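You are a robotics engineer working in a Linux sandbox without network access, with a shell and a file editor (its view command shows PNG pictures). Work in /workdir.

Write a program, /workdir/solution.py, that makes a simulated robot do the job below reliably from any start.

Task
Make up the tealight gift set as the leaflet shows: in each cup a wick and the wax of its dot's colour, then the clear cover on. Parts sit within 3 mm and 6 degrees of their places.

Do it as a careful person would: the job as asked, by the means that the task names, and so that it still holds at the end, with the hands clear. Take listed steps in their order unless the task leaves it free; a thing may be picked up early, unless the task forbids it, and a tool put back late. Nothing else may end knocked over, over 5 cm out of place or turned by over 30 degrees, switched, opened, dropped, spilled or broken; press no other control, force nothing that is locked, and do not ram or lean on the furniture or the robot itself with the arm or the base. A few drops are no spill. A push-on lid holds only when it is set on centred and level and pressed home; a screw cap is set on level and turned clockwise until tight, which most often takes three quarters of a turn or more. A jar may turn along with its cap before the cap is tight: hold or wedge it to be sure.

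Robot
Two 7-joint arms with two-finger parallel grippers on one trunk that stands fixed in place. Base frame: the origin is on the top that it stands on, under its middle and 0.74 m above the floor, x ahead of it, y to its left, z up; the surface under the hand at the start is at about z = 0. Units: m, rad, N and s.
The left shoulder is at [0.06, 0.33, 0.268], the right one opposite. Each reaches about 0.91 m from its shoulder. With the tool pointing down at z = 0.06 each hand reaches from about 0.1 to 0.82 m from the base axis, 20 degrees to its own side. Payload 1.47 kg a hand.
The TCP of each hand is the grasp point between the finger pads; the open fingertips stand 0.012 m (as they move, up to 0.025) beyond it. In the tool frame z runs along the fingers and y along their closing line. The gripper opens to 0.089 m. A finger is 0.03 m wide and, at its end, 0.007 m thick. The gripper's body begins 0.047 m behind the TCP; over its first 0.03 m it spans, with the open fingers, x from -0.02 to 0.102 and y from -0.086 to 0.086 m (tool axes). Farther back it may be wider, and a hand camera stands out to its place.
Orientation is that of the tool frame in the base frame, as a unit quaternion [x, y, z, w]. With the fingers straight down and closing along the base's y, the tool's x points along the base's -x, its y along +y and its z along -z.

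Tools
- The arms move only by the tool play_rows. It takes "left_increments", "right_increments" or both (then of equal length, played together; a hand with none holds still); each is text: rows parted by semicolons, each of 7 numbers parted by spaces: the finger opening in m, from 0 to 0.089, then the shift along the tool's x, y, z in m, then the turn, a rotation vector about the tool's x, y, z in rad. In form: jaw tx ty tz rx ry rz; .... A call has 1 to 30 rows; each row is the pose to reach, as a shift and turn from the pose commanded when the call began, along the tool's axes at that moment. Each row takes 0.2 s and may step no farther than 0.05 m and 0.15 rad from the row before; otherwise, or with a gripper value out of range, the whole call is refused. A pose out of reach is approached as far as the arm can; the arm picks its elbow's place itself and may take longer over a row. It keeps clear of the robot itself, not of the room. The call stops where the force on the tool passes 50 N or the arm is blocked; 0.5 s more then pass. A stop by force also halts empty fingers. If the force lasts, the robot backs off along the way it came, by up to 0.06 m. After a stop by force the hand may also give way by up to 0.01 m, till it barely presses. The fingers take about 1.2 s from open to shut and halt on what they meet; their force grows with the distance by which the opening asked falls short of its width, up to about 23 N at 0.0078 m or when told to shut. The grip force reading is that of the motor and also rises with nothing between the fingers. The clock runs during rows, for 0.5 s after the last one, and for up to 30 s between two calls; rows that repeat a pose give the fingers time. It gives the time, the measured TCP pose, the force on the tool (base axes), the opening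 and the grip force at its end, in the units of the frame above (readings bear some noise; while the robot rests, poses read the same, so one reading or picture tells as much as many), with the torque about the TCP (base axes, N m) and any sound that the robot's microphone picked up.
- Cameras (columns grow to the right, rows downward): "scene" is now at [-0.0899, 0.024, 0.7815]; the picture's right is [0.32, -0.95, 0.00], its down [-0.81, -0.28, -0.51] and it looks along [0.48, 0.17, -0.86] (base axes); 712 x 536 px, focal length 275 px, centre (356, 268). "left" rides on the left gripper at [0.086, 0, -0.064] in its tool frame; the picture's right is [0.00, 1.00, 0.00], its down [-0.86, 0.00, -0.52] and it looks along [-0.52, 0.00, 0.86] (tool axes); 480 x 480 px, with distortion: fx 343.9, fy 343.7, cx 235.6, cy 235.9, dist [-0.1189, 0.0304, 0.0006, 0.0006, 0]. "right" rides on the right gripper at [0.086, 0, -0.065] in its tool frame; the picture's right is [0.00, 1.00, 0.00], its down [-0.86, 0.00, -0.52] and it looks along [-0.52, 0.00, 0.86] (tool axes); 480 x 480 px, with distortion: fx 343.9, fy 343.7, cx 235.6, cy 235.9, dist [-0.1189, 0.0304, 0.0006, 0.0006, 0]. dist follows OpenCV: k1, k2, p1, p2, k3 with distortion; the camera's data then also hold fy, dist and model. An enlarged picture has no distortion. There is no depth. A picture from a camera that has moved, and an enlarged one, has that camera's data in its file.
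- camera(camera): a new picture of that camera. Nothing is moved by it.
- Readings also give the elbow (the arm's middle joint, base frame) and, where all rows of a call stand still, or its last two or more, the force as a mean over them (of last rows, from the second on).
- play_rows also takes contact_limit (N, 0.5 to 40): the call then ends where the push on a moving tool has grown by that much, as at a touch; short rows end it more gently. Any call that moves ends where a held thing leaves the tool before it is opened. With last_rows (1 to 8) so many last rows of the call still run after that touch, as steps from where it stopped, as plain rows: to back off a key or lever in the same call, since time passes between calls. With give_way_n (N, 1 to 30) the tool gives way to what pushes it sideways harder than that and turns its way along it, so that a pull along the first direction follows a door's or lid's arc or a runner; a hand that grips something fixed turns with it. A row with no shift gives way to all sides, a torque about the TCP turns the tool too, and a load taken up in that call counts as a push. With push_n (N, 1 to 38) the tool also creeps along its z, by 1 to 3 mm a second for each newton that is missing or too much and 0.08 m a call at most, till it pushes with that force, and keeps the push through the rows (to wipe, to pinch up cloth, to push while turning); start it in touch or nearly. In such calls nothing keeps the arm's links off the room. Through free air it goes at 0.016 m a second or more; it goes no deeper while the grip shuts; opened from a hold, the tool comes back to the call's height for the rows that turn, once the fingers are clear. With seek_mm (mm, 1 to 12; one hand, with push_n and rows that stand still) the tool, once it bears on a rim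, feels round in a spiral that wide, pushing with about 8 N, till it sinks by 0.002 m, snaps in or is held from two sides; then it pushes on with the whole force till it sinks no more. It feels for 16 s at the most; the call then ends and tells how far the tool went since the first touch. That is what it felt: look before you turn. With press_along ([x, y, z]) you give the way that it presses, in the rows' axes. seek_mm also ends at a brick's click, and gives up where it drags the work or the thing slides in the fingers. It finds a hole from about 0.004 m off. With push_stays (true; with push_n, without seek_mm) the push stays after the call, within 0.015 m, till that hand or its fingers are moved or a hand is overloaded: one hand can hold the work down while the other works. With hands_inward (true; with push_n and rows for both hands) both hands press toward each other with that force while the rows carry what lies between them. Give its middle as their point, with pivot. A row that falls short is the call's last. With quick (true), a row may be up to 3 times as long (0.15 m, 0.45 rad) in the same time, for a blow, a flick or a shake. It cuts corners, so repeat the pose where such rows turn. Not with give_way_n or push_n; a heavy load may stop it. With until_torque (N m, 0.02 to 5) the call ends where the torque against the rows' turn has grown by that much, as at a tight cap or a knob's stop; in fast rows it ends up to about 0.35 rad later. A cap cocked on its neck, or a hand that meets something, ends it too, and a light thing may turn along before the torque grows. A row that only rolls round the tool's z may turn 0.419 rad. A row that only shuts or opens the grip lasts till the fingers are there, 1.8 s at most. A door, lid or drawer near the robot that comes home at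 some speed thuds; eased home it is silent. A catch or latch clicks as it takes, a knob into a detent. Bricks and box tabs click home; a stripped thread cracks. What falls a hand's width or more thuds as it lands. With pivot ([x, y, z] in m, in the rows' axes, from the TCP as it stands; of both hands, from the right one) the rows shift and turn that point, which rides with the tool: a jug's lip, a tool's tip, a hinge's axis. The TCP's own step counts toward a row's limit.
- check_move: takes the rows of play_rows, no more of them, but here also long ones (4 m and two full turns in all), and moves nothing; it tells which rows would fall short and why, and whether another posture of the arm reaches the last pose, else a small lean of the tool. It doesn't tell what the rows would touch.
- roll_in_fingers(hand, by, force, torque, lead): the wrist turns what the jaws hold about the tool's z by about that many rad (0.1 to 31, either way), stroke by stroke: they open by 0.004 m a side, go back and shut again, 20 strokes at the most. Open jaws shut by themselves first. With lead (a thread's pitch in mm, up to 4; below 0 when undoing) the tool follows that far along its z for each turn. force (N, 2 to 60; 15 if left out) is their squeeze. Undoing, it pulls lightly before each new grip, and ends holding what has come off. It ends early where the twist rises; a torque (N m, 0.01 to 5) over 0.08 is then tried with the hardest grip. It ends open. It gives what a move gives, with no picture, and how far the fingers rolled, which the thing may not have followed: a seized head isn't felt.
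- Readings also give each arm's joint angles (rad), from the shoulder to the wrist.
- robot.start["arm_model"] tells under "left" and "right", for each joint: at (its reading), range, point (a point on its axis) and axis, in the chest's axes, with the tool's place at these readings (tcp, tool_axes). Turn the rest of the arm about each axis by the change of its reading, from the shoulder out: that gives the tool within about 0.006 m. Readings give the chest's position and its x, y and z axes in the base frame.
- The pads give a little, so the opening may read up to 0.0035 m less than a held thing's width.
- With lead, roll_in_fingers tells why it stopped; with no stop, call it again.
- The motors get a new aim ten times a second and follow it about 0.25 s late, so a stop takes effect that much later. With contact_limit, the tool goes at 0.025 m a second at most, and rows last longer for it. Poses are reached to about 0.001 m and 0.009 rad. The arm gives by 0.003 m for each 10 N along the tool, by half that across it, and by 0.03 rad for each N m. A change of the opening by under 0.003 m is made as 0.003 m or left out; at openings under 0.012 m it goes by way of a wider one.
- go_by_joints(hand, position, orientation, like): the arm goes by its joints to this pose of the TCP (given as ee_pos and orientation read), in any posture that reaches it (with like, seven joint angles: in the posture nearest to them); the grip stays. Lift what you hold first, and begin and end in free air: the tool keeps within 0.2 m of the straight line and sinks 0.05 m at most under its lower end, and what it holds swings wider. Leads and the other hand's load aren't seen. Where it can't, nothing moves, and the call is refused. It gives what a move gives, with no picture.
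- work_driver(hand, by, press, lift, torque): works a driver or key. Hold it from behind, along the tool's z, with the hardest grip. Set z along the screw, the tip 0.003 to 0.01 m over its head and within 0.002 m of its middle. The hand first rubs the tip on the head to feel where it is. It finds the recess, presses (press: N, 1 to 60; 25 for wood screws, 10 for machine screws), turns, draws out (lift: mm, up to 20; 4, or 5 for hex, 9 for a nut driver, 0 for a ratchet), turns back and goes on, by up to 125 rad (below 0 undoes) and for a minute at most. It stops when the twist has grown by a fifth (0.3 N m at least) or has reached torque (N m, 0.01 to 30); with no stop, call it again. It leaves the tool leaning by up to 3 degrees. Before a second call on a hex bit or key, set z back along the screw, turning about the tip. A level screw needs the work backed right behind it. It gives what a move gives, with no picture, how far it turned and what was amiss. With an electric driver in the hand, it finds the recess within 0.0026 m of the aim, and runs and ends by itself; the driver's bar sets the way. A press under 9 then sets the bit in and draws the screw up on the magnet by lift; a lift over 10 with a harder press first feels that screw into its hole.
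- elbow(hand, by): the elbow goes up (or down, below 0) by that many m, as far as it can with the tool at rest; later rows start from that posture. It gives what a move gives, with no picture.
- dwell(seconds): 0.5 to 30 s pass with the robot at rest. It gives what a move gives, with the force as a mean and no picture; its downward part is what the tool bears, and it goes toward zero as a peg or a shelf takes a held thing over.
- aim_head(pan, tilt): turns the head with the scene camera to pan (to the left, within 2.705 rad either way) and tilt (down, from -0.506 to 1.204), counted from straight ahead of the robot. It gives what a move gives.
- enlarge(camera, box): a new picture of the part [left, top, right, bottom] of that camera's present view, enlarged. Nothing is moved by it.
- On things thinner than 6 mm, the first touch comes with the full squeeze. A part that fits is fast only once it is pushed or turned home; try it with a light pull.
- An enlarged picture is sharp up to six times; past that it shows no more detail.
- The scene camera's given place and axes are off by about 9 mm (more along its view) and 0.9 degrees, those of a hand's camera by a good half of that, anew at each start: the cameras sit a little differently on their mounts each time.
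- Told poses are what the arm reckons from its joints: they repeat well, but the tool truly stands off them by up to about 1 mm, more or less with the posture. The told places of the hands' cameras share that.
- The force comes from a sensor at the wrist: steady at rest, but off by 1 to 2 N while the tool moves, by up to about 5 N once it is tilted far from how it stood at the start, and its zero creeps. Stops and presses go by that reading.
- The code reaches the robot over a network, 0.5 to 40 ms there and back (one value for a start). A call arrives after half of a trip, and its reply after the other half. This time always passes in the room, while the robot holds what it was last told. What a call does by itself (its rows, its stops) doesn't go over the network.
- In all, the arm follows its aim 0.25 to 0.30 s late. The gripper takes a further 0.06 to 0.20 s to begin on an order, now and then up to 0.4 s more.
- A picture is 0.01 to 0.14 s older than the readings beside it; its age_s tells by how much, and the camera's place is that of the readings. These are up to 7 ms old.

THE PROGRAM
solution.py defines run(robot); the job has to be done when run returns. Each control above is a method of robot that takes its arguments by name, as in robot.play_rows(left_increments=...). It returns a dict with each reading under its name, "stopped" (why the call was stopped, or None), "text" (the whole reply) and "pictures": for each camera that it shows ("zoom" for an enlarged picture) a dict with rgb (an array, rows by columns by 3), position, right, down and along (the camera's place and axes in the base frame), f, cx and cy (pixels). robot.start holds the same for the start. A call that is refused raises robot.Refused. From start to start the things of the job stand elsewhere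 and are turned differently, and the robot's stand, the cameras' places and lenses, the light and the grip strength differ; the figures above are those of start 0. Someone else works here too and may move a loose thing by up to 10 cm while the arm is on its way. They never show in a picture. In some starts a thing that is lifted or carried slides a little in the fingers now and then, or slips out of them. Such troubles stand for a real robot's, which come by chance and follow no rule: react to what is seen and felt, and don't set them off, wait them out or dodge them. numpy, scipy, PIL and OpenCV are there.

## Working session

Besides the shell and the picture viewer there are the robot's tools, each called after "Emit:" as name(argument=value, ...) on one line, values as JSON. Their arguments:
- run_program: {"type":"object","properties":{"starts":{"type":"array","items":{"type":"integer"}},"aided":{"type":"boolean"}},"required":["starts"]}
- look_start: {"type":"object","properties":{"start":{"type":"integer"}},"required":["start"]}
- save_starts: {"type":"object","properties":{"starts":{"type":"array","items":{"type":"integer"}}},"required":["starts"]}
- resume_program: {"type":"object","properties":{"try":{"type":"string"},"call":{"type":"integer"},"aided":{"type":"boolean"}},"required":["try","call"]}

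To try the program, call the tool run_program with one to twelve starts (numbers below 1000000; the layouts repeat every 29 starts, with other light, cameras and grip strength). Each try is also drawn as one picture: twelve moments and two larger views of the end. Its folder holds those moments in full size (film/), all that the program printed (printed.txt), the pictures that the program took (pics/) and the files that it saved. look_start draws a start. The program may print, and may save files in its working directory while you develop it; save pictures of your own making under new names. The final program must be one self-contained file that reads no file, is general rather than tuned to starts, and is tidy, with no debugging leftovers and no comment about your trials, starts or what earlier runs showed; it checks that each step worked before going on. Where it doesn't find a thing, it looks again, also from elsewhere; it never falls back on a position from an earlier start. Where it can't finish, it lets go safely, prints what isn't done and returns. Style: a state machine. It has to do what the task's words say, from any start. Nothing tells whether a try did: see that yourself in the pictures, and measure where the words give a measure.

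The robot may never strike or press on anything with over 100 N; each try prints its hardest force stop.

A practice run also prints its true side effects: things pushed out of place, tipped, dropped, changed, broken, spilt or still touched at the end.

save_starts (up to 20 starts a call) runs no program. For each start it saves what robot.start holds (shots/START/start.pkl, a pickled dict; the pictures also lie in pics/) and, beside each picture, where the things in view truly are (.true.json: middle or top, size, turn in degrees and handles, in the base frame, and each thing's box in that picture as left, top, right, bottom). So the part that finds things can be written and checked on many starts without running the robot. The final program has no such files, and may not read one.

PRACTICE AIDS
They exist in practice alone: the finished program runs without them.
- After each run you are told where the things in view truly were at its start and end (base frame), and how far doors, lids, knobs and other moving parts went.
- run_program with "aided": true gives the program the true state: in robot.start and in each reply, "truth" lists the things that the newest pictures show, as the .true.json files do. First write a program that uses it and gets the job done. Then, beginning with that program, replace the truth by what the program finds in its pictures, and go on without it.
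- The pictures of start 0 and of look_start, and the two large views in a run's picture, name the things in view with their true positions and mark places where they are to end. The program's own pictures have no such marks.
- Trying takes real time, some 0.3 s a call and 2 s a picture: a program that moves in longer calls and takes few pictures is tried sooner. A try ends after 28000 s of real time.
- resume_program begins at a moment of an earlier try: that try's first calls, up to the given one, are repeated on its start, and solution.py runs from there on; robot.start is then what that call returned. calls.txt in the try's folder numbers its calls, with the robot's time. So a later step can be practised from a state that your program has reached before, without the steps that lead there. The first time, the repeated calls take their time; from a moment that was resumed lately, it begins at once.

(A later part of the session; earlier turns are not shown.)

```bash
cd /workdir && cat src/c_holder.py src/d_parts.py
```

```text
# ---------------------------------------------------------------- the holder

DOTS = np.array([(x, DOT_Y, DOT_TOP) for x in POCKET_X])
POCKETS = np.array([(x, 0, POCKET_EDGE) for x in POCKET_X])


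def coloured_dots(view):
    """The strongly coloured spots of a dot's size, as (hue index, point on the ledge's level)."""
    spots = []
    for hue in range(3):
        _, _, stats, middles = cv2.connectedComponentsWithStats((view.hues == hue).astype(np.uint8))
        for area, middle in zip(stats[1:, 4], middles[1:]):
            if area >= 15:
                point, right, below = view.on_level(middle + [[0, 0], [1, 0], [0, 1]], DOT_TOP)
                if 0.45 < area * np.cross(below - point, right - point)[2] / (np.pi * DOT_RADIUS ** 2) < 1.9:
                    spots.append((hue, point))
    return spots


def holder_likeness(view, pose):
    """How well a view shows four dots on a grey strip with the grey platform behind it, up to 1."""
    grey = [(x, DOT_Y, LEDGE_TOP) for x in (-0.1, -0.063, -0.051, -0.039, 0, 0.039, 0.051, 0.063, 0.1)]
    grey += [(x, y, PLATFORM_TOP) for x in (-0.1, -0.051, 0, 0.051, 0.1) for y in (-0.02, 0.02)]
    pixels = view.project(placed(pose, np.vstack([DOTS, grey])))
    if not view.shows(pixels[:4]).all():
        return 0.0
    tones = sample(view.tones, pixels)
    strip = np.median(tones[4:13], 0)
    marked = np.linalg.norm(tones[:4] - strip, axis=1) > 0.18
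    plain = (np.linalg.norm(tones[4:, :2] - strip[:2], axis=1) < 0.11)[view.shows(pixels[4:])]
    colours = len(set(hue_of(tones[:4])))
    return float(marked.all() and colours == 4 and np.abs(strip[:2]).sum() < 0.4) * plain.sum() / max(len(plain), 12)


def holder_guesses(view):
    """Poses of the holder that the dots in one view speak for, as (likeness, pose), best first."""
    guesses = []
    for (hue_a, a), (hue_b, b) in combinations(coloured_dots(view), 2):
        for i, j in product(range(4), repeat=2):
            gap = POCKET_X[j] - POCKET_X[i]
            if hue_a != hue_b and abs(gap) > 0.06 and abs(np.linalg.norm(b - a) / abs(gap) - 1) < 0.1:
                yaw = np.arctan2(*((b - a) / gap)[1::-1])
                pose = np.r_[((a + b - rot("z", yaw) @ (DOTS[i] + DOTS[j])) / 2)[:2], yaw]
                guesses.append((holder_likeness(view, pose), pose))
    return sorted((g for g in guesses if g[0] > 0.55), key=lambda g: -g[0])


def find_holder(views):
    """The pose that most views agree on, or None."""
    guesses = [g for view in views for g in holder_guesses(view)[:3]]

    def support(guess):
        return guess[0] + sum(score for score, pose in guesses if np.linalg.norm(pose[:2] - guess[1][:2]) < 0.02
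                              and abs(wrap(pose[2] - guess[1][2])) < 0.2)

    return max(guesses, key=support)[1] if guesses else None


def holder_curves(empty):
    """Points and tangents of the holder's edges in its own frame, given its empty pockets."""
    return join([circle(POCKETS[i], POCKET_RADIUS, 40) for i in empty] + [circle(dot, DOT_RADIUS, 24) for dot in DOTS]
                + [rectangle(*BASE_OUTLINE, LEDGE_TOP), rectangle(*PLATFORM_OUTLINE, PLATFORM_TOP)])


def track_holder(views, pose, empty, reach=0.0025):
    """The holder's pose (x, y, yaw, z) near a known one, and the share of its edges that was found."""
    points, tangents = holder_curves(empty)
    for i in set(range(4)) - set(empty):
        filling = placed(pose, np.vstack([circle([POCKET_X[i], 0, z], 0.022, 12)[0] for z in (0.023, 0.04)]))
        views = [view.without(filling) for view in views]

    def curves(x, _):
        return placed(x, points), tangents @ rot("z", x[2]).T, np.ones(len(points), bool)

    return fit_edges(views, curves, pose, (reach, 0.0012, 0.0006, 0.0005), [0, 0, 0, 300])


def finger_curves(opening):
    """Points and tangents of the fingers' outlines, in the tool frame."""
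    lines = (((0.015, 0.003, 0.0016), (0.015, 0.006, 0.0016)), ((0.015, 0.0073, 0.005), (0.015, 0.0073, 0.014)),
             ((-0.015, 0.0001, 0.007), (-0.015, 0.0001, 0.019)), ((0.012, 0, 0.0016), (-0.01, 0, 0.0016)))
    return join(segment(*((x, side * (opening / 2 + y), fingertip(opening) - z) for x, y, z in line), 80)
                for side, line in product((-1, 1), lines))


def calibrate(views, fingers, opening, mount, pose):
    """Fits the camera's mount (in place) and the holder's pose to views of the empty holder and one of the fingers."""
    spots = []
    for view in views:
        for _, point in coloured_dots(view):
            gaps = np.linalg.norm(placed(pose, DOTS) - point, axis=1)
            if gaps.min() < 0.023:
                spots.append((view, gaps.argmin(), view.project(point)))
    if len(spots) < 8:
        return pose, 0.0
    stiffness = np.r_[0, 0, 0, np.full(3, 1 / 0.006), np.full(3, 1 / 0.015)]

    def dot_misses(x):
        mount[:] = x[3:]
        dots = placed(x[:3], DOTS)
        return np.r_[np.arcsinh(np.concatenate([view.project(dots[i]) - pixel for view, i, pixel in spots])), stiffness * x]

    def curves(x, view):
        mount[:] = x[3:]
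        points, tangents = finger_shape if view is fingers else (placed(x[:3], shape[0]), shape[1] @ rot("z", x[2]).T)
        return points, tangents, np.ones(len(points), bool)

    shape, finger_shape = holder_curves(range(4)), finger_curves(opening)
    x = least_squares(dot_misses, np.r_[pose, np.zeros(6)], x_scale=1e-2).x
    x, _ = fit_edges(views, curves, x, (0.002, 0.001), stiffness)
    x, share = fit_edges([*views, fingers], curves, x, (0.002, 0.001, 0.0007), stiffness)
    mount[:] = x[3:]
    return x[:3], share


# ---------------------------------------------------------------- finding cups and waxes

MAP_STEP = 0.0025
RANDOM = np.random.default_rng(0)


def table_cells(area, step=MAP_STEP):
    """A grid of table points (x, y) over the area [low corner, high corner]."""
    return np.stack(np.meshgrid(*(np.arange(a, b, step) for a, b in area.T), indexing="ij"), -1)


def flatten(view, image, cells, z):
    """An image of the view laid onto the level z, and where that is seen."""
    pixels = view.project(np.dstack([cells, np.full(cells.shape[:2], z)]))
    return sample(image, pixels), view.shows(pixels)


def mosaic(views, images, cells, z, wanted=True):
    """The mean of the views' images laid onto the level z; 0 where no view sees it."""
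    total, count = np.zeros((2,) + cells.shape[:2], np.float32)
    for view, image in zip(views, images):
        corners = view.on_level(grid([0, view.size[0]], [0, view.size[1]]), z)[:, :2]
        near = wanted & ((cells >= corners.min(0)) & (cells <= corners.max(0))).all(2)
        pixels = view.project(np.c_[cells[near], np.full(near.sum(), z)])
        seen = view.shows(pixels)
        total[near] += sample(image, pixels) * seen
        count[near] += seen
    return total / np.maximum(count, 1)


def peaks(scores, cells, spacing, least, count):
    best = (scores >= least) & (scores == ndimage.maximum_filter(scores, int(spacing / MAP_STEP) | 1))
    found = []
    for point in cells[best][np.argsort(-scores[best])]:
        if len(found) < count and all(np.linalg.norm(point - other) > spacing / 2 for other in found):
            found.append(point)
    return found


def evidence(view, kind):
    """An image that rises by 1 or more from the table to a part of this kind."""
    if kind in WAXES[:3]:
        return view.tint / (-0.25 if kind == "teal" else 0.25)
    return view.warmth / -0.14


def round_spots(views, kind, area, count):
    """Table points where the views show a round patch that may be this kind of part."""
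    cells = table_cells(area)
    radius = SIZES[kind][0]
    inner, outer = (radius - 0.008, radius + (0.007 if kind == "cup" else 0.012))
    total, weight = np.zeros((2,) + cells.shape[:2])
    for view in views:
        image = (view.hues == WAXES.index(kind)).astype(np.float32) if kind in WAXES[:3] else evidence(view, kind)
        flat, seen = flatten(view, image, cells, 0.023)
        if kind not in WAXES[:3]:
            seen &= np.abs(flatten(view, view.tint, cells, 0.023)[0]) < 0.2
        flat = np.where(seen, flat, np.nan)
        for way in circle(0, 1, 12)[0][:, :2] / MAP_STEP:
            inside, outside = (ndimage.shift(flat, np.round(-way * r), order=0, cval=np.nan) for r in (inner, outer))
            known = np.isfinite(inside + outside)
            total += np.where(known, np.clip(inside - outside, -1, 1), 0)
            weight += known
    return peaks(total / (weight + 4), cells, 0.03, 0.35, count)


def rims(kind, feet, axes, eye, count=24):
    """Points, tangents and visibility of the upper and lower rim of cylinders, each rim as far as it is outline."""
    radius, height = SIZES[kind]
    outward, along = (v @ axes.transpose(0, 2, 1) for v in circle(0, 1, count))
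    up = axes[:, None, :, 2]
    low = feet[:, None] + radius * outward + CHAMFER * up
    high = low + (height - CHAMFER - (kind in WAXES) * CHAMFER) * up
    side_seen = ((eye - low) * outward).sum(2) > 0
    return ((high, along, side_seen != (((eye - high) * up).sum(2) > 0)),
            (low, along, side_seen != (((eye - low) * up).sum(2) < 0)))


def outline_contrast(view, image, kind, feet, axes, gap):
    """Sum of the evidence's fall across each pose's outline, and the number of points seen."""
    high, low = rims(kind, feet, axes, view.place)
    if kind == "cup":
        facing = ((view.place - high[0][:, :1]) * axes[:, None, :, 2]).sum(2) > 0.03
        points, tangents, visible = high[0], high[1], np.broadcast_to(facing, high[2].shape)
    else:
        points, tangents, visible = (np.concatenate(pair, 1) for pair in zip(high, low))
    pixels, across = normals(view, points, tangents)
    across *= np.sign(((pixels - pixels.mean(1, keepdims=True)) * across).sum(2, keepdims=True))
    across *= gap * view.scale(feet[0])
    seen = visible & view.shows(pixels + across)
    fall = np.clip(sample(image, pixels - across) - sample(image, pixels + across), -1, 2.5)
    fall = np.where(fall > 1, 0.9 + 0.1 * fall, fall)
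    if kind not in WAXES[:3]:
        fall *= np.abs(sample(view.tint, pixels - 2 * across)) < 0.2
    return (fall * seen).sum(1), seen.sum(1)


def hole_darkness(view, feet, axes):
    """How clearly a wax's hole shows in the middle of its top, from 0 to 1; and whether it is in sight."""
    tops = feet + axes[:, :, 2] * SIZES["cream"][1]
    ring = view.project(tops[:, None] + circle(0, 0.006, 6)[0] @ axes.transpose(0, 2, 1))
    depth = sample(view.light, ring).min(1) - sample(view.light, view.project(tops))
    seen = view.shows(ring).all(1) & ((unit(view.place - tops) * axes[:, :, 2]).sum(1) > 0.3)
    return np.clip(depth / 0.6, 0, 1) * seen, seen


def blotchiness(views, part):
    """How uneven the light is over a part's top: low for a wax, high for the mirror inside a cup."""
    rings = np.array([circle(UP * SIZES[part.kind][1], r, 24)[0] for r in np.arange(0.005, 0.0151, 0.002)])
    steps = []
    for view in views:
        pixels = view.project(rings @ part.axes.T + part.foot)
        if view.shows(pixels).all() and unit(view.place - part.top) @ part.up > 0.4:
            steps.append(np.abs(np.diff(sample(view.light, pixels), 2, axis=0)).mean())
    return np.median(steps) if steps else np.nan


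def colour_at(views, point):
    """The name of the colour that the views show round a point; cream stands for any pale one."""
    pixels = [view.project(circle(point, 0.004, 8)[0]) for view in views]
    tones = np.concatenate([sample(view.tones, p)[view.shows(p)] for view, p in zip(views, pixels)])
    return WAXES[hue_of(np.median(tones, 0))] if len(tones) else None


def afloat(kind, feet, axes):
    """By how much poses sink into the table or hang above a board."""
    lowest = feet[:, 2] - foot_height(kind, axes[:, 2, 2])
    return np.maximum(np.abs(lowest - BOARD_TOP / 2) - BOARD_TOP / 2 - 0.0015, 0)


def climb(kind, score, feet, axes, rounds, pivot=0.7):
    """Random search for the best pose. Each round is (sampling gap, shift, turn) and keeps the best few."""
    lever = SIZES[kind][1] * pivot
    for gap, shift, twist in rounds:
        best = np.argsort(-score(feet, axes, gap))[:12].repeat(30)
        noise = RANDOM.normal(size=(2, len(best), 3)) * RANDOM.random((len(best), 1))
        noise[:, ::30] = 0
        held = feet[best] + axes[best, :, 2] * lever + noise[0] * shift
        axes = turn(noise[1] * twist) @ axes[best]
        feet = held - axes[:, :, 2] * lever
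    scores = score(feet, axes, rounds[-1][0])
    return Part(kind, feet[scores.argmax()], axes[scores.argmax()], scores.max())


def resting(kind, spot, reach, step, axes, pivot):
    """Poses on the table or on a board, with the point `pivot` of the way up the axis near the spot."""
    offsets = grid(*[np.arange(-reach, reach + 1e-6, step)] * 2, [0, BOARD_TOP])
    feet = -axes[:, :, 2] * SIZES[kind][1] * pivot + np.r_[spot, 0]
    feet[:, 2] = foot_height(kind, axes[:, 2, 2])
    return (feet[:, None] + offsets).reshape(-1, 3), axes.repeat(len(offsets), 0)


def facing_views(views, spot):
    """The few views that show most of a spot."""
    ring = circle(np.r_[spot, 0.02], 0.025, 8)[0]
    shown = [view.shows(view.project(ring)).sum() * view.scale(ring[0]) ** 0.5 for view in views]
    return [views[i] for i in np.argsort(shown)[::-1][:4] if shown[i] > 0.3 * max(shown)]


def fit_round(views, kind, spot):
    """The pose of a loose cup or wax near a spot, with a score of about 1 for a sure find."""
    views = facing_views(views, spot)
    if not views:
        return Part(kind, np.r_[spot, 0])
    images = [evidence(view, kind) for view in views]

    def score(feet, axes, gap):
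        fall, seen = np.sum([outline_contrast(view, image, kind, feet, axes, gap)
                             for view, image in zip(views, images)], 0)
        total = fall / (np.maximum(seen, 36) + 4)
        if kind != "cup":
            dark, seen = np.sum([hole_darkness(view, feet, axes) for view in views], 0)
            total *= 1 - min(0.0004 / gap, 0.4) * (1 - dark / np.maximum(seen, 1))
        return total - 40 * afloat(kind, feet, axes) - 0.03 * np.sqrt(np.abs(1 - axes[:, 2, 2]))

    axes = np.concatenate([[np.eye(3)], tilted([0.4], 8), tilted([np.pi / 2], 12)])
    feet, axes = resting(kind, spot, 0.009, 0.003, axes, 1 if kind == "cup" else 0.5)
    rounds = [(0.004, 0.003, 0.2), (0.003, 0.002, 0.15), (0.002, 0.0015, 0.1), (0.0015, 0.001, 0.06),
              (0.001, 0.0007, 0.04), (0.001, 0.0005, 0.03), (0.001, 0.0003, 0.02)]
    part = climb(kind, score, feet, axes, rounds)
    if kind in WAXES and colour_at(views, part.middle + UP * 0.012) != kind:
        part.score = 0.0
    return part
```

```bash
cd /workdir && cat src/e_edges.py src/f_wicks.py src/g_room.py
```

```text
# ---------------------------------------------------------------- parts by their edges

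def tube_sides(points, tangents, radius, eye):
    """The two outlines of a thin tube round a curve."""
    offset = radius * unit(np.cross(tangents, points - eye))
    return [(points + sign * offset, tangents, np.ones(points.shape[:-1], bool)) for sign in (1, -1)]


def part_curves(kind, feet, axes, eye):
    """Points, tangents and visibility of the edges that parts at these poses show to the eye."""
    radius, height = SIZES[kind]
    facing = (((eye - feet) * axes[:, :, 2]).sum(1) > height * (kind != "wick"))[:, None]

    def posed(curve, visible=True):
        points, tangents = (v @ axes.transpose(0, 2, 1) for v in curve)
        return points + feet[:, None], tangents, np.broadcast_to(visible, points.shape[:2])

    if kind == "cover":
        label = [segment((x, -radius, height), (x, radius, height), 16) for x in (-LABEL_HALF_LENGTH, LABEL_HALF_LENGTH)]
        return posed(join([rectangle(COVER_HALF_LENGTH, -radius, radius, height), *label]))
    if kind == "wick":
        def ring(level, ring_radius, count, whole=False):
            points, tangents, _ = posed(circle(UP * level, ring_radius, count))
            return points, tangents, whole | (((eye - points) * (points - points.mean(1, keepdims=True))).sum(2) > 0)

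        stem, tip = posed(segment(UP * COLLAR_TOP, UP * 0.02, 6)), posed((np.tile(UP * height, (4, 1)), np.tile(UP, (4, 1))))
        sideways = unit(np.cross(tip[1], tip[0] - eye))
        end = tip[0] - tip[1] * STEM_RADIUS + unit(np.cross(tip[0] - eye, sideways)) * STEM_RADIUS
        return join_rows([ring(DISC_HEIGHT, radius, 32, facing), ring(0, radius, 16, ~facing), ring(COLLAR_TOP, COLLAR_RADIUS, 12),
                          ring(DISC_HEIGHT, COLLAR_RADIUS, 12), (end, sideways, tip[2]), *tube_sides(*stem[:2], STEM_RADIUS, eye)])
    high, low = rims(kind, feet, axes, eye, 48)
    outward = unit(high[0] - high[0].mean(1, keepdims=True))
    if kind == "cup":
        mouth, throat = posed(circle(UP * height, CUP_MOUTH, 48)), posed(circle(UP * (height - CHAMFER), CUP_THROAT, 48))
        bevel_seen = ((eye - high[0]) * (0.65 * axes[:, None, :, 2] - outward)).sum(2, keepdims=True) > 0
        inner = np.where(bevel_seen, throat[0], mouth[0]), mouth[1], mouth[2] & facing
        return join_rows([(*high[:2], high[2] | facing), inner, low])
    side_seen = ((eye - high[0]) * outward).sum(2) > 0
    bevel_seen = ((eye - high[0]) * (outward + axes[:, None, :, 2])).sum(2) > 0
    return join_rows([posed(circle(UP * height, radius - CHAMFER, 48), facing & (side_seen | ~bevel_seen)),
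                      posed(circle(UP * height, HOLE_RADIUS, 16), facing), (*high[:2], bevel_seen), low])


def join_rows(curves):
    return tuple(np.concatenate(part, 1) for part in zip(*curves))


def edge_contrast(view, kind, feet, axes, gap):
    """Sum of the change of tone across each pose's edges, at most 1 a point, and the number of points seen."""
    points, tangents, visible = part_curves(kind, feet, axes, view.place)
    pixels, across = normals(view, points, tangents)
    across *= gap * view.scale(feet[0])
    seen = visible & view.shows(pixels) & (points[..., 2] > view.floor)
    change = np.linalg.norm((sample(view.tones, pixels + across) - sample(view.tones, pixels - across)) * EDGE_GAIN, axis=2)
    return (np.tanh(change / 0.25) * seen).sum(1), seen.sum(1)


def nudged(part, x, pivot):
    """A part shifted by x[:3] and turned by x[3:] about a pivot."""
    twist = turn(x[3:])
    return replace(part, foot=pivot + x[:3] + twist @ (part.foot - pivot), axes=twist @ part.axes)


def refine(views, part, reaches, stiffness):
    """A part's pose fitted to its edges; its score becomes the share of them that was found."""
    def curves(x, view):
        moved = nudged(part, x, part.top)
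        return [v[0] for v in part_curves(part.kind, moved.foot[None], moved.axes[None], view.place)]

    x, share = fit_edges(views, curves, np.zeros(6), reaches, stiffness)
    return replace(nudged(part, x, part.top), score=share)


def edge_likeness(views, kind, feet, axes, gap):
    change, seen = np.sum([edge_contrast(view, kind, feet, axes, gap) for view in views], 0)
    return change / (seen + 8)


def refit(views, guess, shift, twist):
    """A part's pose by its edges alone, within about `shift` and `twist` of a guess."""
    def score(feet, axes, gap):
        strayed = np.linalg.norm(feet - guess.foot, axis=1) / shift + np.linalg.norm(axes[:, :, 2] - guess.up, axis=1) / twist
        return edge_likeness(views, guess.kind, feet, axes, gap) - 0.02 * strayed

    rounds = [(max(shift * k / 2, 0.0005), shift * k, twist * k) for k in (1, 0.6, 0.35, 0.2, 0.1)]
    found = climb(guess.kind, score, np.tile(guess.foot, (12, 1)), np.tile(guess.axes, (12, 1, 1)), rounds)
    fits = [refine(views, part, (0.0007, 0.0004, 0.0003), np.array([30, 30, 100, 2, 2, 2])) for part in (guess, found)]
    return max(fits, key=lambda part: score(part.foot[None], part.axes[None], 0.0004)[0])


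def level_shift(view, part, reach):
    """The level shift that best lays a part on its edges in one view, and how much like it the view then looks."""
    best = np.zeros(3)
    for step, gap in ((reach / 5, 0.001), (reach / 15, 0.0005), (reach / 50, 0.0004)):
        shifts = best + grid(*[np.arange(-5, 6) * step] * 2, [0])
        scores = edge_likeness([view], part.kind, part.foot + shifts, np.tile(part.axes, (len(shifts), 1, 1)), gap)
        best = shifts[(scores - 8 * np.linalg.norm(shifts, axis=1)).argmax()]
    return best, scores.max()


def fit_held(view, expected):
    """The pose of a part between the fingers, in the tool frame: it can only slide and swing in the pads' plane."""
    def scores(feet, axes, gap):
        strayed = np.linalg.norm((feet - expected.foot) * [2, 2, 1], axis=1) + 0.02 * np.linalg.norm(axes[:, :, 2] - expected.up, axis=1)
        return edge_likeness([view], expected.kind, feet, axes, gap) - 0.1 * np.sqrt(strayed / 0.01)

    steps = np.arange(-6, 6.1) * 0.0015
    swing = np.arange(-6, 6.1) * (0.02 if expected.kind == "cover" else 0.07)
    moves = grid(steps, [0], steps + 0.003, [0], swing, [0])
    twists = turn(moves[:, 3:])
    rough = scores(expected.top + moves[:, :3] + twists @ (expected.foot - expected.top), twists @ expected.axes, 0.0008)
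    stiffness = np.array([200, 1000, 100, 20, 5, 20] if expected.kind == "wick" else [30, 30, 30, 20, 1, 1])

    def best_of(starts):
        fits = [refine([view], part, (0.0008, 0.0004, 0.0003), stiffness) for part in starts]
        return max(fits, key=lambda part: scores(part.foot[None], part.axes[None], 0.0003)[0] + part.score / 2)

    part = best_of([expected] + [nudged(expected, moves[i], expected.top) for i in np.argsort(-rough)[:2]])
    ray = unit(part.top - view.place)
    return best_of(replace(part, foot=part.foot + ray * step) for step in (0, -0.003, 0.003))


# ---------------------------------------------------------------- finding wicks

def pale_detail(view, width):
    """What is paler than its surroundings and narrower than `width`, about 1 for a wick."""
    return cv2.morphologyEx(view.paleness, cv2.MORPH_TOPHAT, round_kernel(width * view.table_scale)) * view.open


def wick_guesses(views, area, count, taken):
    """Standing, leaning or lying poses along which the views agree on a pale line; taken(points) rules places out."""
    step = 0.002
    cells = table_cells(area, step)
    free = ~taken(np.dstack([cells, np.full(cells.shape[:2], 0.015)]))
    lines = [cv2.GaussianBlur(np.tanh(np.maximum(pale_detail(view, 0.007) - 0.3, 0) * 2), (0, 0), 0.0007 * view.table_scale)
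             for view in views]
    blots = [np.tanh(np.maximum(pale_detail(view, 0.02) - 0.7, 0)) for view in views]
    levels = np.arange(0.003, 0.045, 0.004)
    layers = [np.pad(np.sqrt(mosaic(views, lines, cells, z, free) + 0.01), 20) for z in levels]
    axes = np.concatenate([[np.eye(3)] * 2, tilted([0.7, 0.9, 1.15, 1.4], 32), tilted([1.73] * 2, 32)])
    heights = foot_height("wick", axes[:, 2, 2])
    heights[[1, *range(-32, 0)]] += BOARD_TOP
    best, which = np.zeros(free.shape), np.zeros(free.shape, int)
    for n, (axis, height) in enumerate(zip(axes[:, :, 2], heights)):
        score = 0
        for x, y, z in np.outer([0.008, 0.014, 0.02, 0.026, 0.032], axis) + UP * height:
            layer = layers[np.abs(levels - z).argmin()]
            score = score + layer[20 + round(x / step):, 20 + round(y / step):][:len(best), :best.shape[1]] / 5
        if n < 2:
            score += 0.3 * mosaic(views, blots, cells, height + 0.001, free)
        which[score > best] = n
        best = np.maximum(best, score)
    guesses = []
    for _ in range(count):
        i, j = np.unravel_index((best * free).argmax(), best.shape)
        guesses.append(Part("wick", np.r_[cells[i, j], heights[which[i, j]]], axes[which[i, j]]))
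        best[np.linalg.norm(cells - cells[i, j], axis=2) < 0.014] = 0
    return guesses


def wick_contrast(view, feet, axes, gap):
    """How wick-like poses look in a view, summed over the stem and the disc, and the weight of what is seen."""
    along = np.array([0.006, 0.011, 0.016, 0.021, 0.026, 0.031, 0.036, 0.042, 0.047, -0.009])
    points = feet[:, None] + along[:, None] * axes[:, None, :, 2]
    pixels, across = normals(view, points, axes[:, None, :, 2])
    scale = view.scale(feet[0])
    across *= (STEM_RADIUS + max(gap, 0.0012)) * scale
    change = sample(view.tones, pixels) - sample(view.tones, np.array([pixels + across, pixels - across]))
    pale, shaded = (change @ PALENESS).min(0), (change @ [-3, -3, -3]).min(0)
    ridge = np.tanh(np.maximum(np.maximum(pale, shaded), -0.2) / 0.9)
    spread = np.linalg.norm(pixels[:, 6] - pixels[:, 0], axis=1) / scale / 0.03
    seen = view.shows(pixels) * np.clip(2 * spread - 0.3, 0.05, 1)[:, None]
    stem = (ridge * seen)[:, :7].sum(1) - (np.maximum(ridge, 0) * seen)[:, 7:].sum(1)

    rim, tangents = (v @ axes.transpose(0, 2, 1) for v in circle(UP * DISC_HEIGHT / 2, SIZES["wick"][0], 12))
    pixels, across = normals(view, feet[:, None] + rim, tangents)
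    across *= gap * scale
    change = np.linalg.norm((sample(view.tones, pixels + across) - sample(view.tones, pixels - across)) * EDGE_GAIN, axis=2)
    shown = view.shows(pixels) * 0.4
    return stem + (np.tanh(change / 0.3) * shown).sum(1), seen[:, :7].sum(1) + shown.sum(1)


def fit_wick(views, guess):
    """The pose of a wick near a guess; a sure find scores over 0.6."""
    views = facing_views(views, guess.middle[:2])
    if not views:
        return guess

    def score(feet, axes, gap):
        contrast, seen = np.sum([wick_contrast(view, feet, axes, gap) for view in views], 0)
        return contrast / (np.maximum(seen, 18) + 1) - 40 * afloat("wick", feet, axes)

    rounds = [(0.0018, 0.003, 0.15), (0.0016, 0.002, 0.1), (0.0012, 0.001, 0.05), (0.0008, 0.0006, 0.03), (0.0007, 0.0004, 0.02)]
    slanted = tilted([0.5, 0.7, 0.9, 1.1, 1.3, 1.5, 1.73], 32)
    starts = [resting("wick", guess.foot[:2], 0.009, 0.0015, np.eye(3)[None], 0),
              (guess.foot + np.outer(np.arange(-6, 6) * 0.002, guess.up), np.tile(guess.axes, (12, 1, 1))),
              *(resting("wick", (guess.foot + share * (guess.top - guess.foot))[:2], 0.003, 0.003, slanted, share)
                for share in (0, 0.6))]
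    return max((climb("wick", score, feet, axes, rounds, 0.5) for feet, axes in starts), key=lambda part: part.score)


def fit_standing_wick(views, seat):
    """The pose of a wick that stands in a cup."""
    def score(feet, axes, gap):
        contrast, seen = np.sum([wick_contrast(view, feet, axes, gap) for view in views], 0)
        strayed = np.maximum(np.abs(feet - seat.foot) - 0.0015, 0) @ [15, 15, 40]
        return contrast / (np.maximum(seen, 18) + 1) - strayed

    axes = np.concatenate([[np.eye(3)], tilted([0.06, 0.12, 0.18], 12)])
    rounds = [(0.0012, 0.001, 0.05), (0.0008, 0.0006, 0.03), (0.0007, 0.0004, 0.02)]
    return climb("wick", score, np.tile(seat.foot, (len(axes), 1)), axes, rounds, 0.5)


# ---------------------------------------------------------------- the cover and the things round the work

ROOM = np.array([[0.0, -0.44], [0.76, 1.0]])
BASKET, BASKET_RIM, BASKET_LOAD = (0.15, 0.115), 0.085, 0.15
LEAFLET, LEAFLET_TOP = (0.21, 0.0965), 0.265
OTHER_TOP = 0.045


def outside(*excess):
    """Distance from a solid, given by how far points lie beyond each of its bounds; negative inside."""
    return np.sqrt(sum(np.maximum(e, 0) ** 2 for e in excess)) + np.minimum(np.maximum.reduce(excess), 0)


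def slab(pose, half_x, half_y, top):
    """The distance function of a block that stands on the table."""
    def distance(points):
        u, v, z = np.moveaxis(local(pose, points), -1, 0)
        return outside(np.abs(u) - half_x, np.abs(v) - half_y, z - top)
    return distance


def heap(pose, half_x, half_y, wall, slope, top):
    """The distance function of a block whose top rises from its walls with a slope."""
    def distance(points):
        u, v, z = np.moveaxis(local(pose, points), -1, 0)
        u, v = np.abs(u) - half_x, np.abs(v) - half_y
        roof = (z - wall + slope * (np.maximum(u, v) if wall else v)) / np.hypot(1, slope)
        return np.maximum(outside(u, v, z - top), roof)
    return distance


def best_matches(image, cells, weights, reach, count):
    """Poses (x, y, yaw) where the pattern weights(u, v) best matches a map, for a pattern like after half a turn."""
    step = cells[1, 0, 0] - cells[0, 0, 0]
    offsets = table_cells(np.outer([-1, 1], [1, 1]) * (reach // step) * step + [[0], [1e-6]], step)
    yaws = np.arange(0, np.pi, step / reach)
    scores = np.array([cv2.filter2D(np.float32(image), -1, np.float32(weights(*np.moveaxis(
        offsets @ rot("z", yaw)[:2, :2], -1, 0))), borderType=cv2.BORDER_CONSTANT) for yaw in yaws])
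    best, poses = scores.max(0), []
    for _ in range(count):
        i, j = np.unravel_index(best.argmax(), best.shape)
        poses.append(np.r_[cells[i, j], yaws[scores[:, i, j].argmax()]])
        best[np.linalg.norm(cells - cells[i, j], axis=2) < reach / 3] = -np.inf
    return poses


def leaflet_weights(u, v):
    gap = outside(np.abs(u) - LEAFLET[0], np.abs(v) - LEAFLET[1])
    return -np.sign(gap) * (np.abs(gap) < 0.02)


def rim_weights(u, v):
    gap = outside(np.abs(u) - BASKET[0] + 0.025, np.abs(v) - BASKET[1] + 0.025) - 0.0235
    return np.exp(-(gap / 0.004) ** 2) - 0.4 * np.exp(-(gap / 0.01) ** 2)


def polish(score, pose, reach, steps=2):
    """Searches ever finer grids for the flat pose with the best score; returns both."""
    for _ in range(5):
        shifts = np.linspace(-reach, reach, 2 * steps + 1)
        poses = pose + grid(shifts, shifts, np.linspace(-3, 3, 5) * min(reach, 0.01))
        reach, steps = reach / 2, 2
        scores = score(poses)
        pose = poses[scores.argmax()]
    return scores.max(), pose


def all_placed(poses, points):
    return points @ rot("z", poses[:, 2]).transpose(0, 2, 1) + (poses * [1, 1, 0])[:, None]


def step_across(views, images, poses, inner, outer):
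    """For each pose, the mean fall of the images from inner points to outer ones, up to 1."""
    total, count = np.zeros((2, len(poses)))
    for view, image in zip(views, images):
        if not view.shows(view.project(placed(poses[0], inner))).any():
            continue
        a, b = (view.project(all_placed(poses, points)) for points in (inner, outer))
        seen = view.shows(a) & view.shows(b)
        total += (np.tanh(sample(image, a) - sample(image, b)) * seen).sum(1)
        count += seen.sum(1)
    return total / (count + len(inner) / 2)


def loop(half_x, half_y, z, grow, corner=0.0):
    """Points along a rectangle that is grown outward, without its corners."""
    x, y = np.linspace(corner - half_x, half_x - corner, 14), np.linspace(corner - half_y, half_y - corner, 10)
    return np.vstack([grid(x, [-half_y - grow, half_y + grow], [z]), grid([-half_x - grow, half_x + grow], y, [z])])


def fit_cover(views, pose, shift):
    """The cover near a flat pose, standing on a board, the table or the holder; a sure find scores over 0.6."""
    radius, height = SIZES["cover"]
    images = [view.warmth / -0.12 for view in views]
    fits = []
    for level in (0, BOARD_TOP, POCKET_FLOOR):
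        def points(grow):
            label = grid(np.array([-1, 1]) * (LABEL_HALF_LENGTH - grow), np.linspace(-0.02, 0.02, 10), [level + height])
            return np.vstack([loop(COVER_HALF_LENGTH, radius, level + height, grow, 0.004)[[*range(10), *range(18, 48)]], label])

        inner, outer = points(-0.0025), points(0.0025)
        score, found = polish(lambda poses: step_across(views, images, poses, inner, outer), pose, shift)
        fits.append(Part("cover", np.r_[found[:2], level], rot("z", found[2]), score))
    return max(fits, key=lambda part: part.score)


def cover_guesses(views, area, count):
    """Flat poses where the views show a warm label between two hazy halves."""
    def weights(u, v):
        body = outside(np.abs(u) - COVER_HALF_LENGTH, np.abs(v) - SIZES["cover"][0])
        label = (body < 0) & (np.abs(u) < LABEL_HALF_LENGTH)
        around = (body > 0.008) & (body < 0.02)
        halves = (body < 0) & ~label
        return 0.6 * label / label.sum() + 0.4 * around / around.sum() - halves / halves.sum()

    cells = table_cells(area, 0.004)
    wood = wood_tones(views)
    images = [np.where(np.abs(view.tint) < 0.15, np.clip(view.warmth - wood[0] - wood[1], -0.2, 0), -0.1) for view in views]
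    return best_matches(mosaic(views, images, cells, 0.052), cells, weights, 0.13, count)


def wood_tones(views):
    cells = table_cells(WORK_AREA, 0.01)
    return np.median(np.concatenate([flat[seen] for flat, seen in (flatten(v, v.tones, cells, 0) for v in views)]), 0)


def find_boards(views, wood):
    """The cork boards, as (pose, half length, half width)."""
    cells = table_cells(WORK_AREA)
    images = [np.sign(cv2.blur(view.warmth, (5, 5)) - wood[0] - wood[1] - 0.2) for view in views]
    cork = np.uint8(mosaic(views, images, cells, BOARD_TOP) > 0)
    count, labels = cv2.connectedComponents(cv2.morphologyEx(cork, cv2.MORPH_OPEN, round_kernel(0.016 / MAP_STEP)))
    boards = []
    for patch in (cells[labels == i] for i in range(1, count)):
        if len(patch) * MAP_STEP ** 2 > 0.004:
            middle, size, angle = cv2.minAreaRect(np.float32(patch * 1000))
            boards.append((np.r_[np.array(middle) / 1000, np.radians(angle)], *(np.array(size) / 2000 + MAP_STEP / 2)))
    return boards


def distance_to(part, points):
    radius, height = SIZES[part.kind]
    u, v, z = np.moveaxis((points - part.foot) @ part.axes, -1, 0)
    if part.kind == "cover":
        return outside(np.abs(u) - COVER_HALF_LENGTH, np.abs(v) - radius, np.abs(z - height / 2) - height / 2)
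    across = np.hypot(u, v)
    if part.kind == "wick":
        return np.minimum(outside(across - radius, np.abs(z - DISC_HEIGHT / 2) - DISC_HEIGHT / 2),
                          outside(across - STEM_RADIUS, np.abs(z - height / 2) - height / 2))
    return outside(across - radius, np.abs(z - height / 2) - height / 2)


def find_obstacles(views, wood, known):
    """Distance functions of the leaflet, the basket and whatever else hides the table but isn't known."""
    cells = table_cells(ROOM, 0.005)
    pale = [np.tanh((wood[0] + wood[1] - 0.09 - cv2.blur(view.warmth, (3, 3))) / 0.05) for view in views]
    grey = [np.where(view.hues < 0, image, 0) for view, image in zip(views, pale)]
    found = []

    def unexplained(images, z):
        points = np.dstack([cells, np.full(cells.shape[:2], 0.012)])
        free = np.min([distance(points) for distance in [known, *found]], 0) > 0.012
        return np.where(free, mosaic(views, images, cells, z), -1)

    def leaflet_score(poses):
        return step_across(views, grey, poses, loop(*LEAFLET, 0, -0.004), loop(*LEAFLET, 0, 0.004))

    def rim_score(poses):
        rim = loop(*BASKET, BASKET_RIM, -0.0015, 0.03)
        return sum(step_across(views, bright, poses, rim, loop(*BASKET, BASKET_RIM, grow, 0.03)) for grow in (-0.006, 0.003)) / 2

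    guess = best_matches(unexplained(grey, 0), cells, leaflet_weights, 0.26, 1)[0]
    score, pose = polish(leaflet_score, guess, 0.012, 3)
    if score > 0.2:
        found.append(heap(pose, *np.add(LEAFLET, 0.007), 0, LEAFLET_TOP / LEAFLET[1], LEAFLET_TOP + 0.01))
    bright = [view.paleness for view in views]
    ridges = [cv2.blur(np.tanh(pale_detail(view, 0.011)), (5, 5)) * (image > 0) for view, image in zip(views, grey)]
    guesses = best_matches(np.maximum(unexplained(ridges, BASKET_RIM), 0), cells, rim_weights, 0.2, 3)
    score, pose = max((polish(rim_score, guess, 0.006, 3) for guess in guesses), key=lambda fit: fit[0])
    if score > 0.2:
        found.append(heap(pose, *np.add(BASKET, 0.001), BASKET_RIM + 0.002, 1.3, BASKET_LOAD))
    rest = cv2.morphologyEx(np.uint8(unexplained(pale, 0.01) > 0.6), cv2.MORPH_OPEN, round_kernel(11))
    gaps = np.float32(ndimage.distance_transform_edt(1 - rest) * 0.005) if rest.any() else np.ones(rest.shape, np.float32)

    def others(points):
        index = np.clip((points[..., :2] - ROOM[0]) / 0.005, 0, np.array(gaps.shape) - 1)
        return outside(sample(gaps, index[..., ::-1]) - 0.005, points[..., 2] - OTHER_TOP)

    return found + [others]
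```

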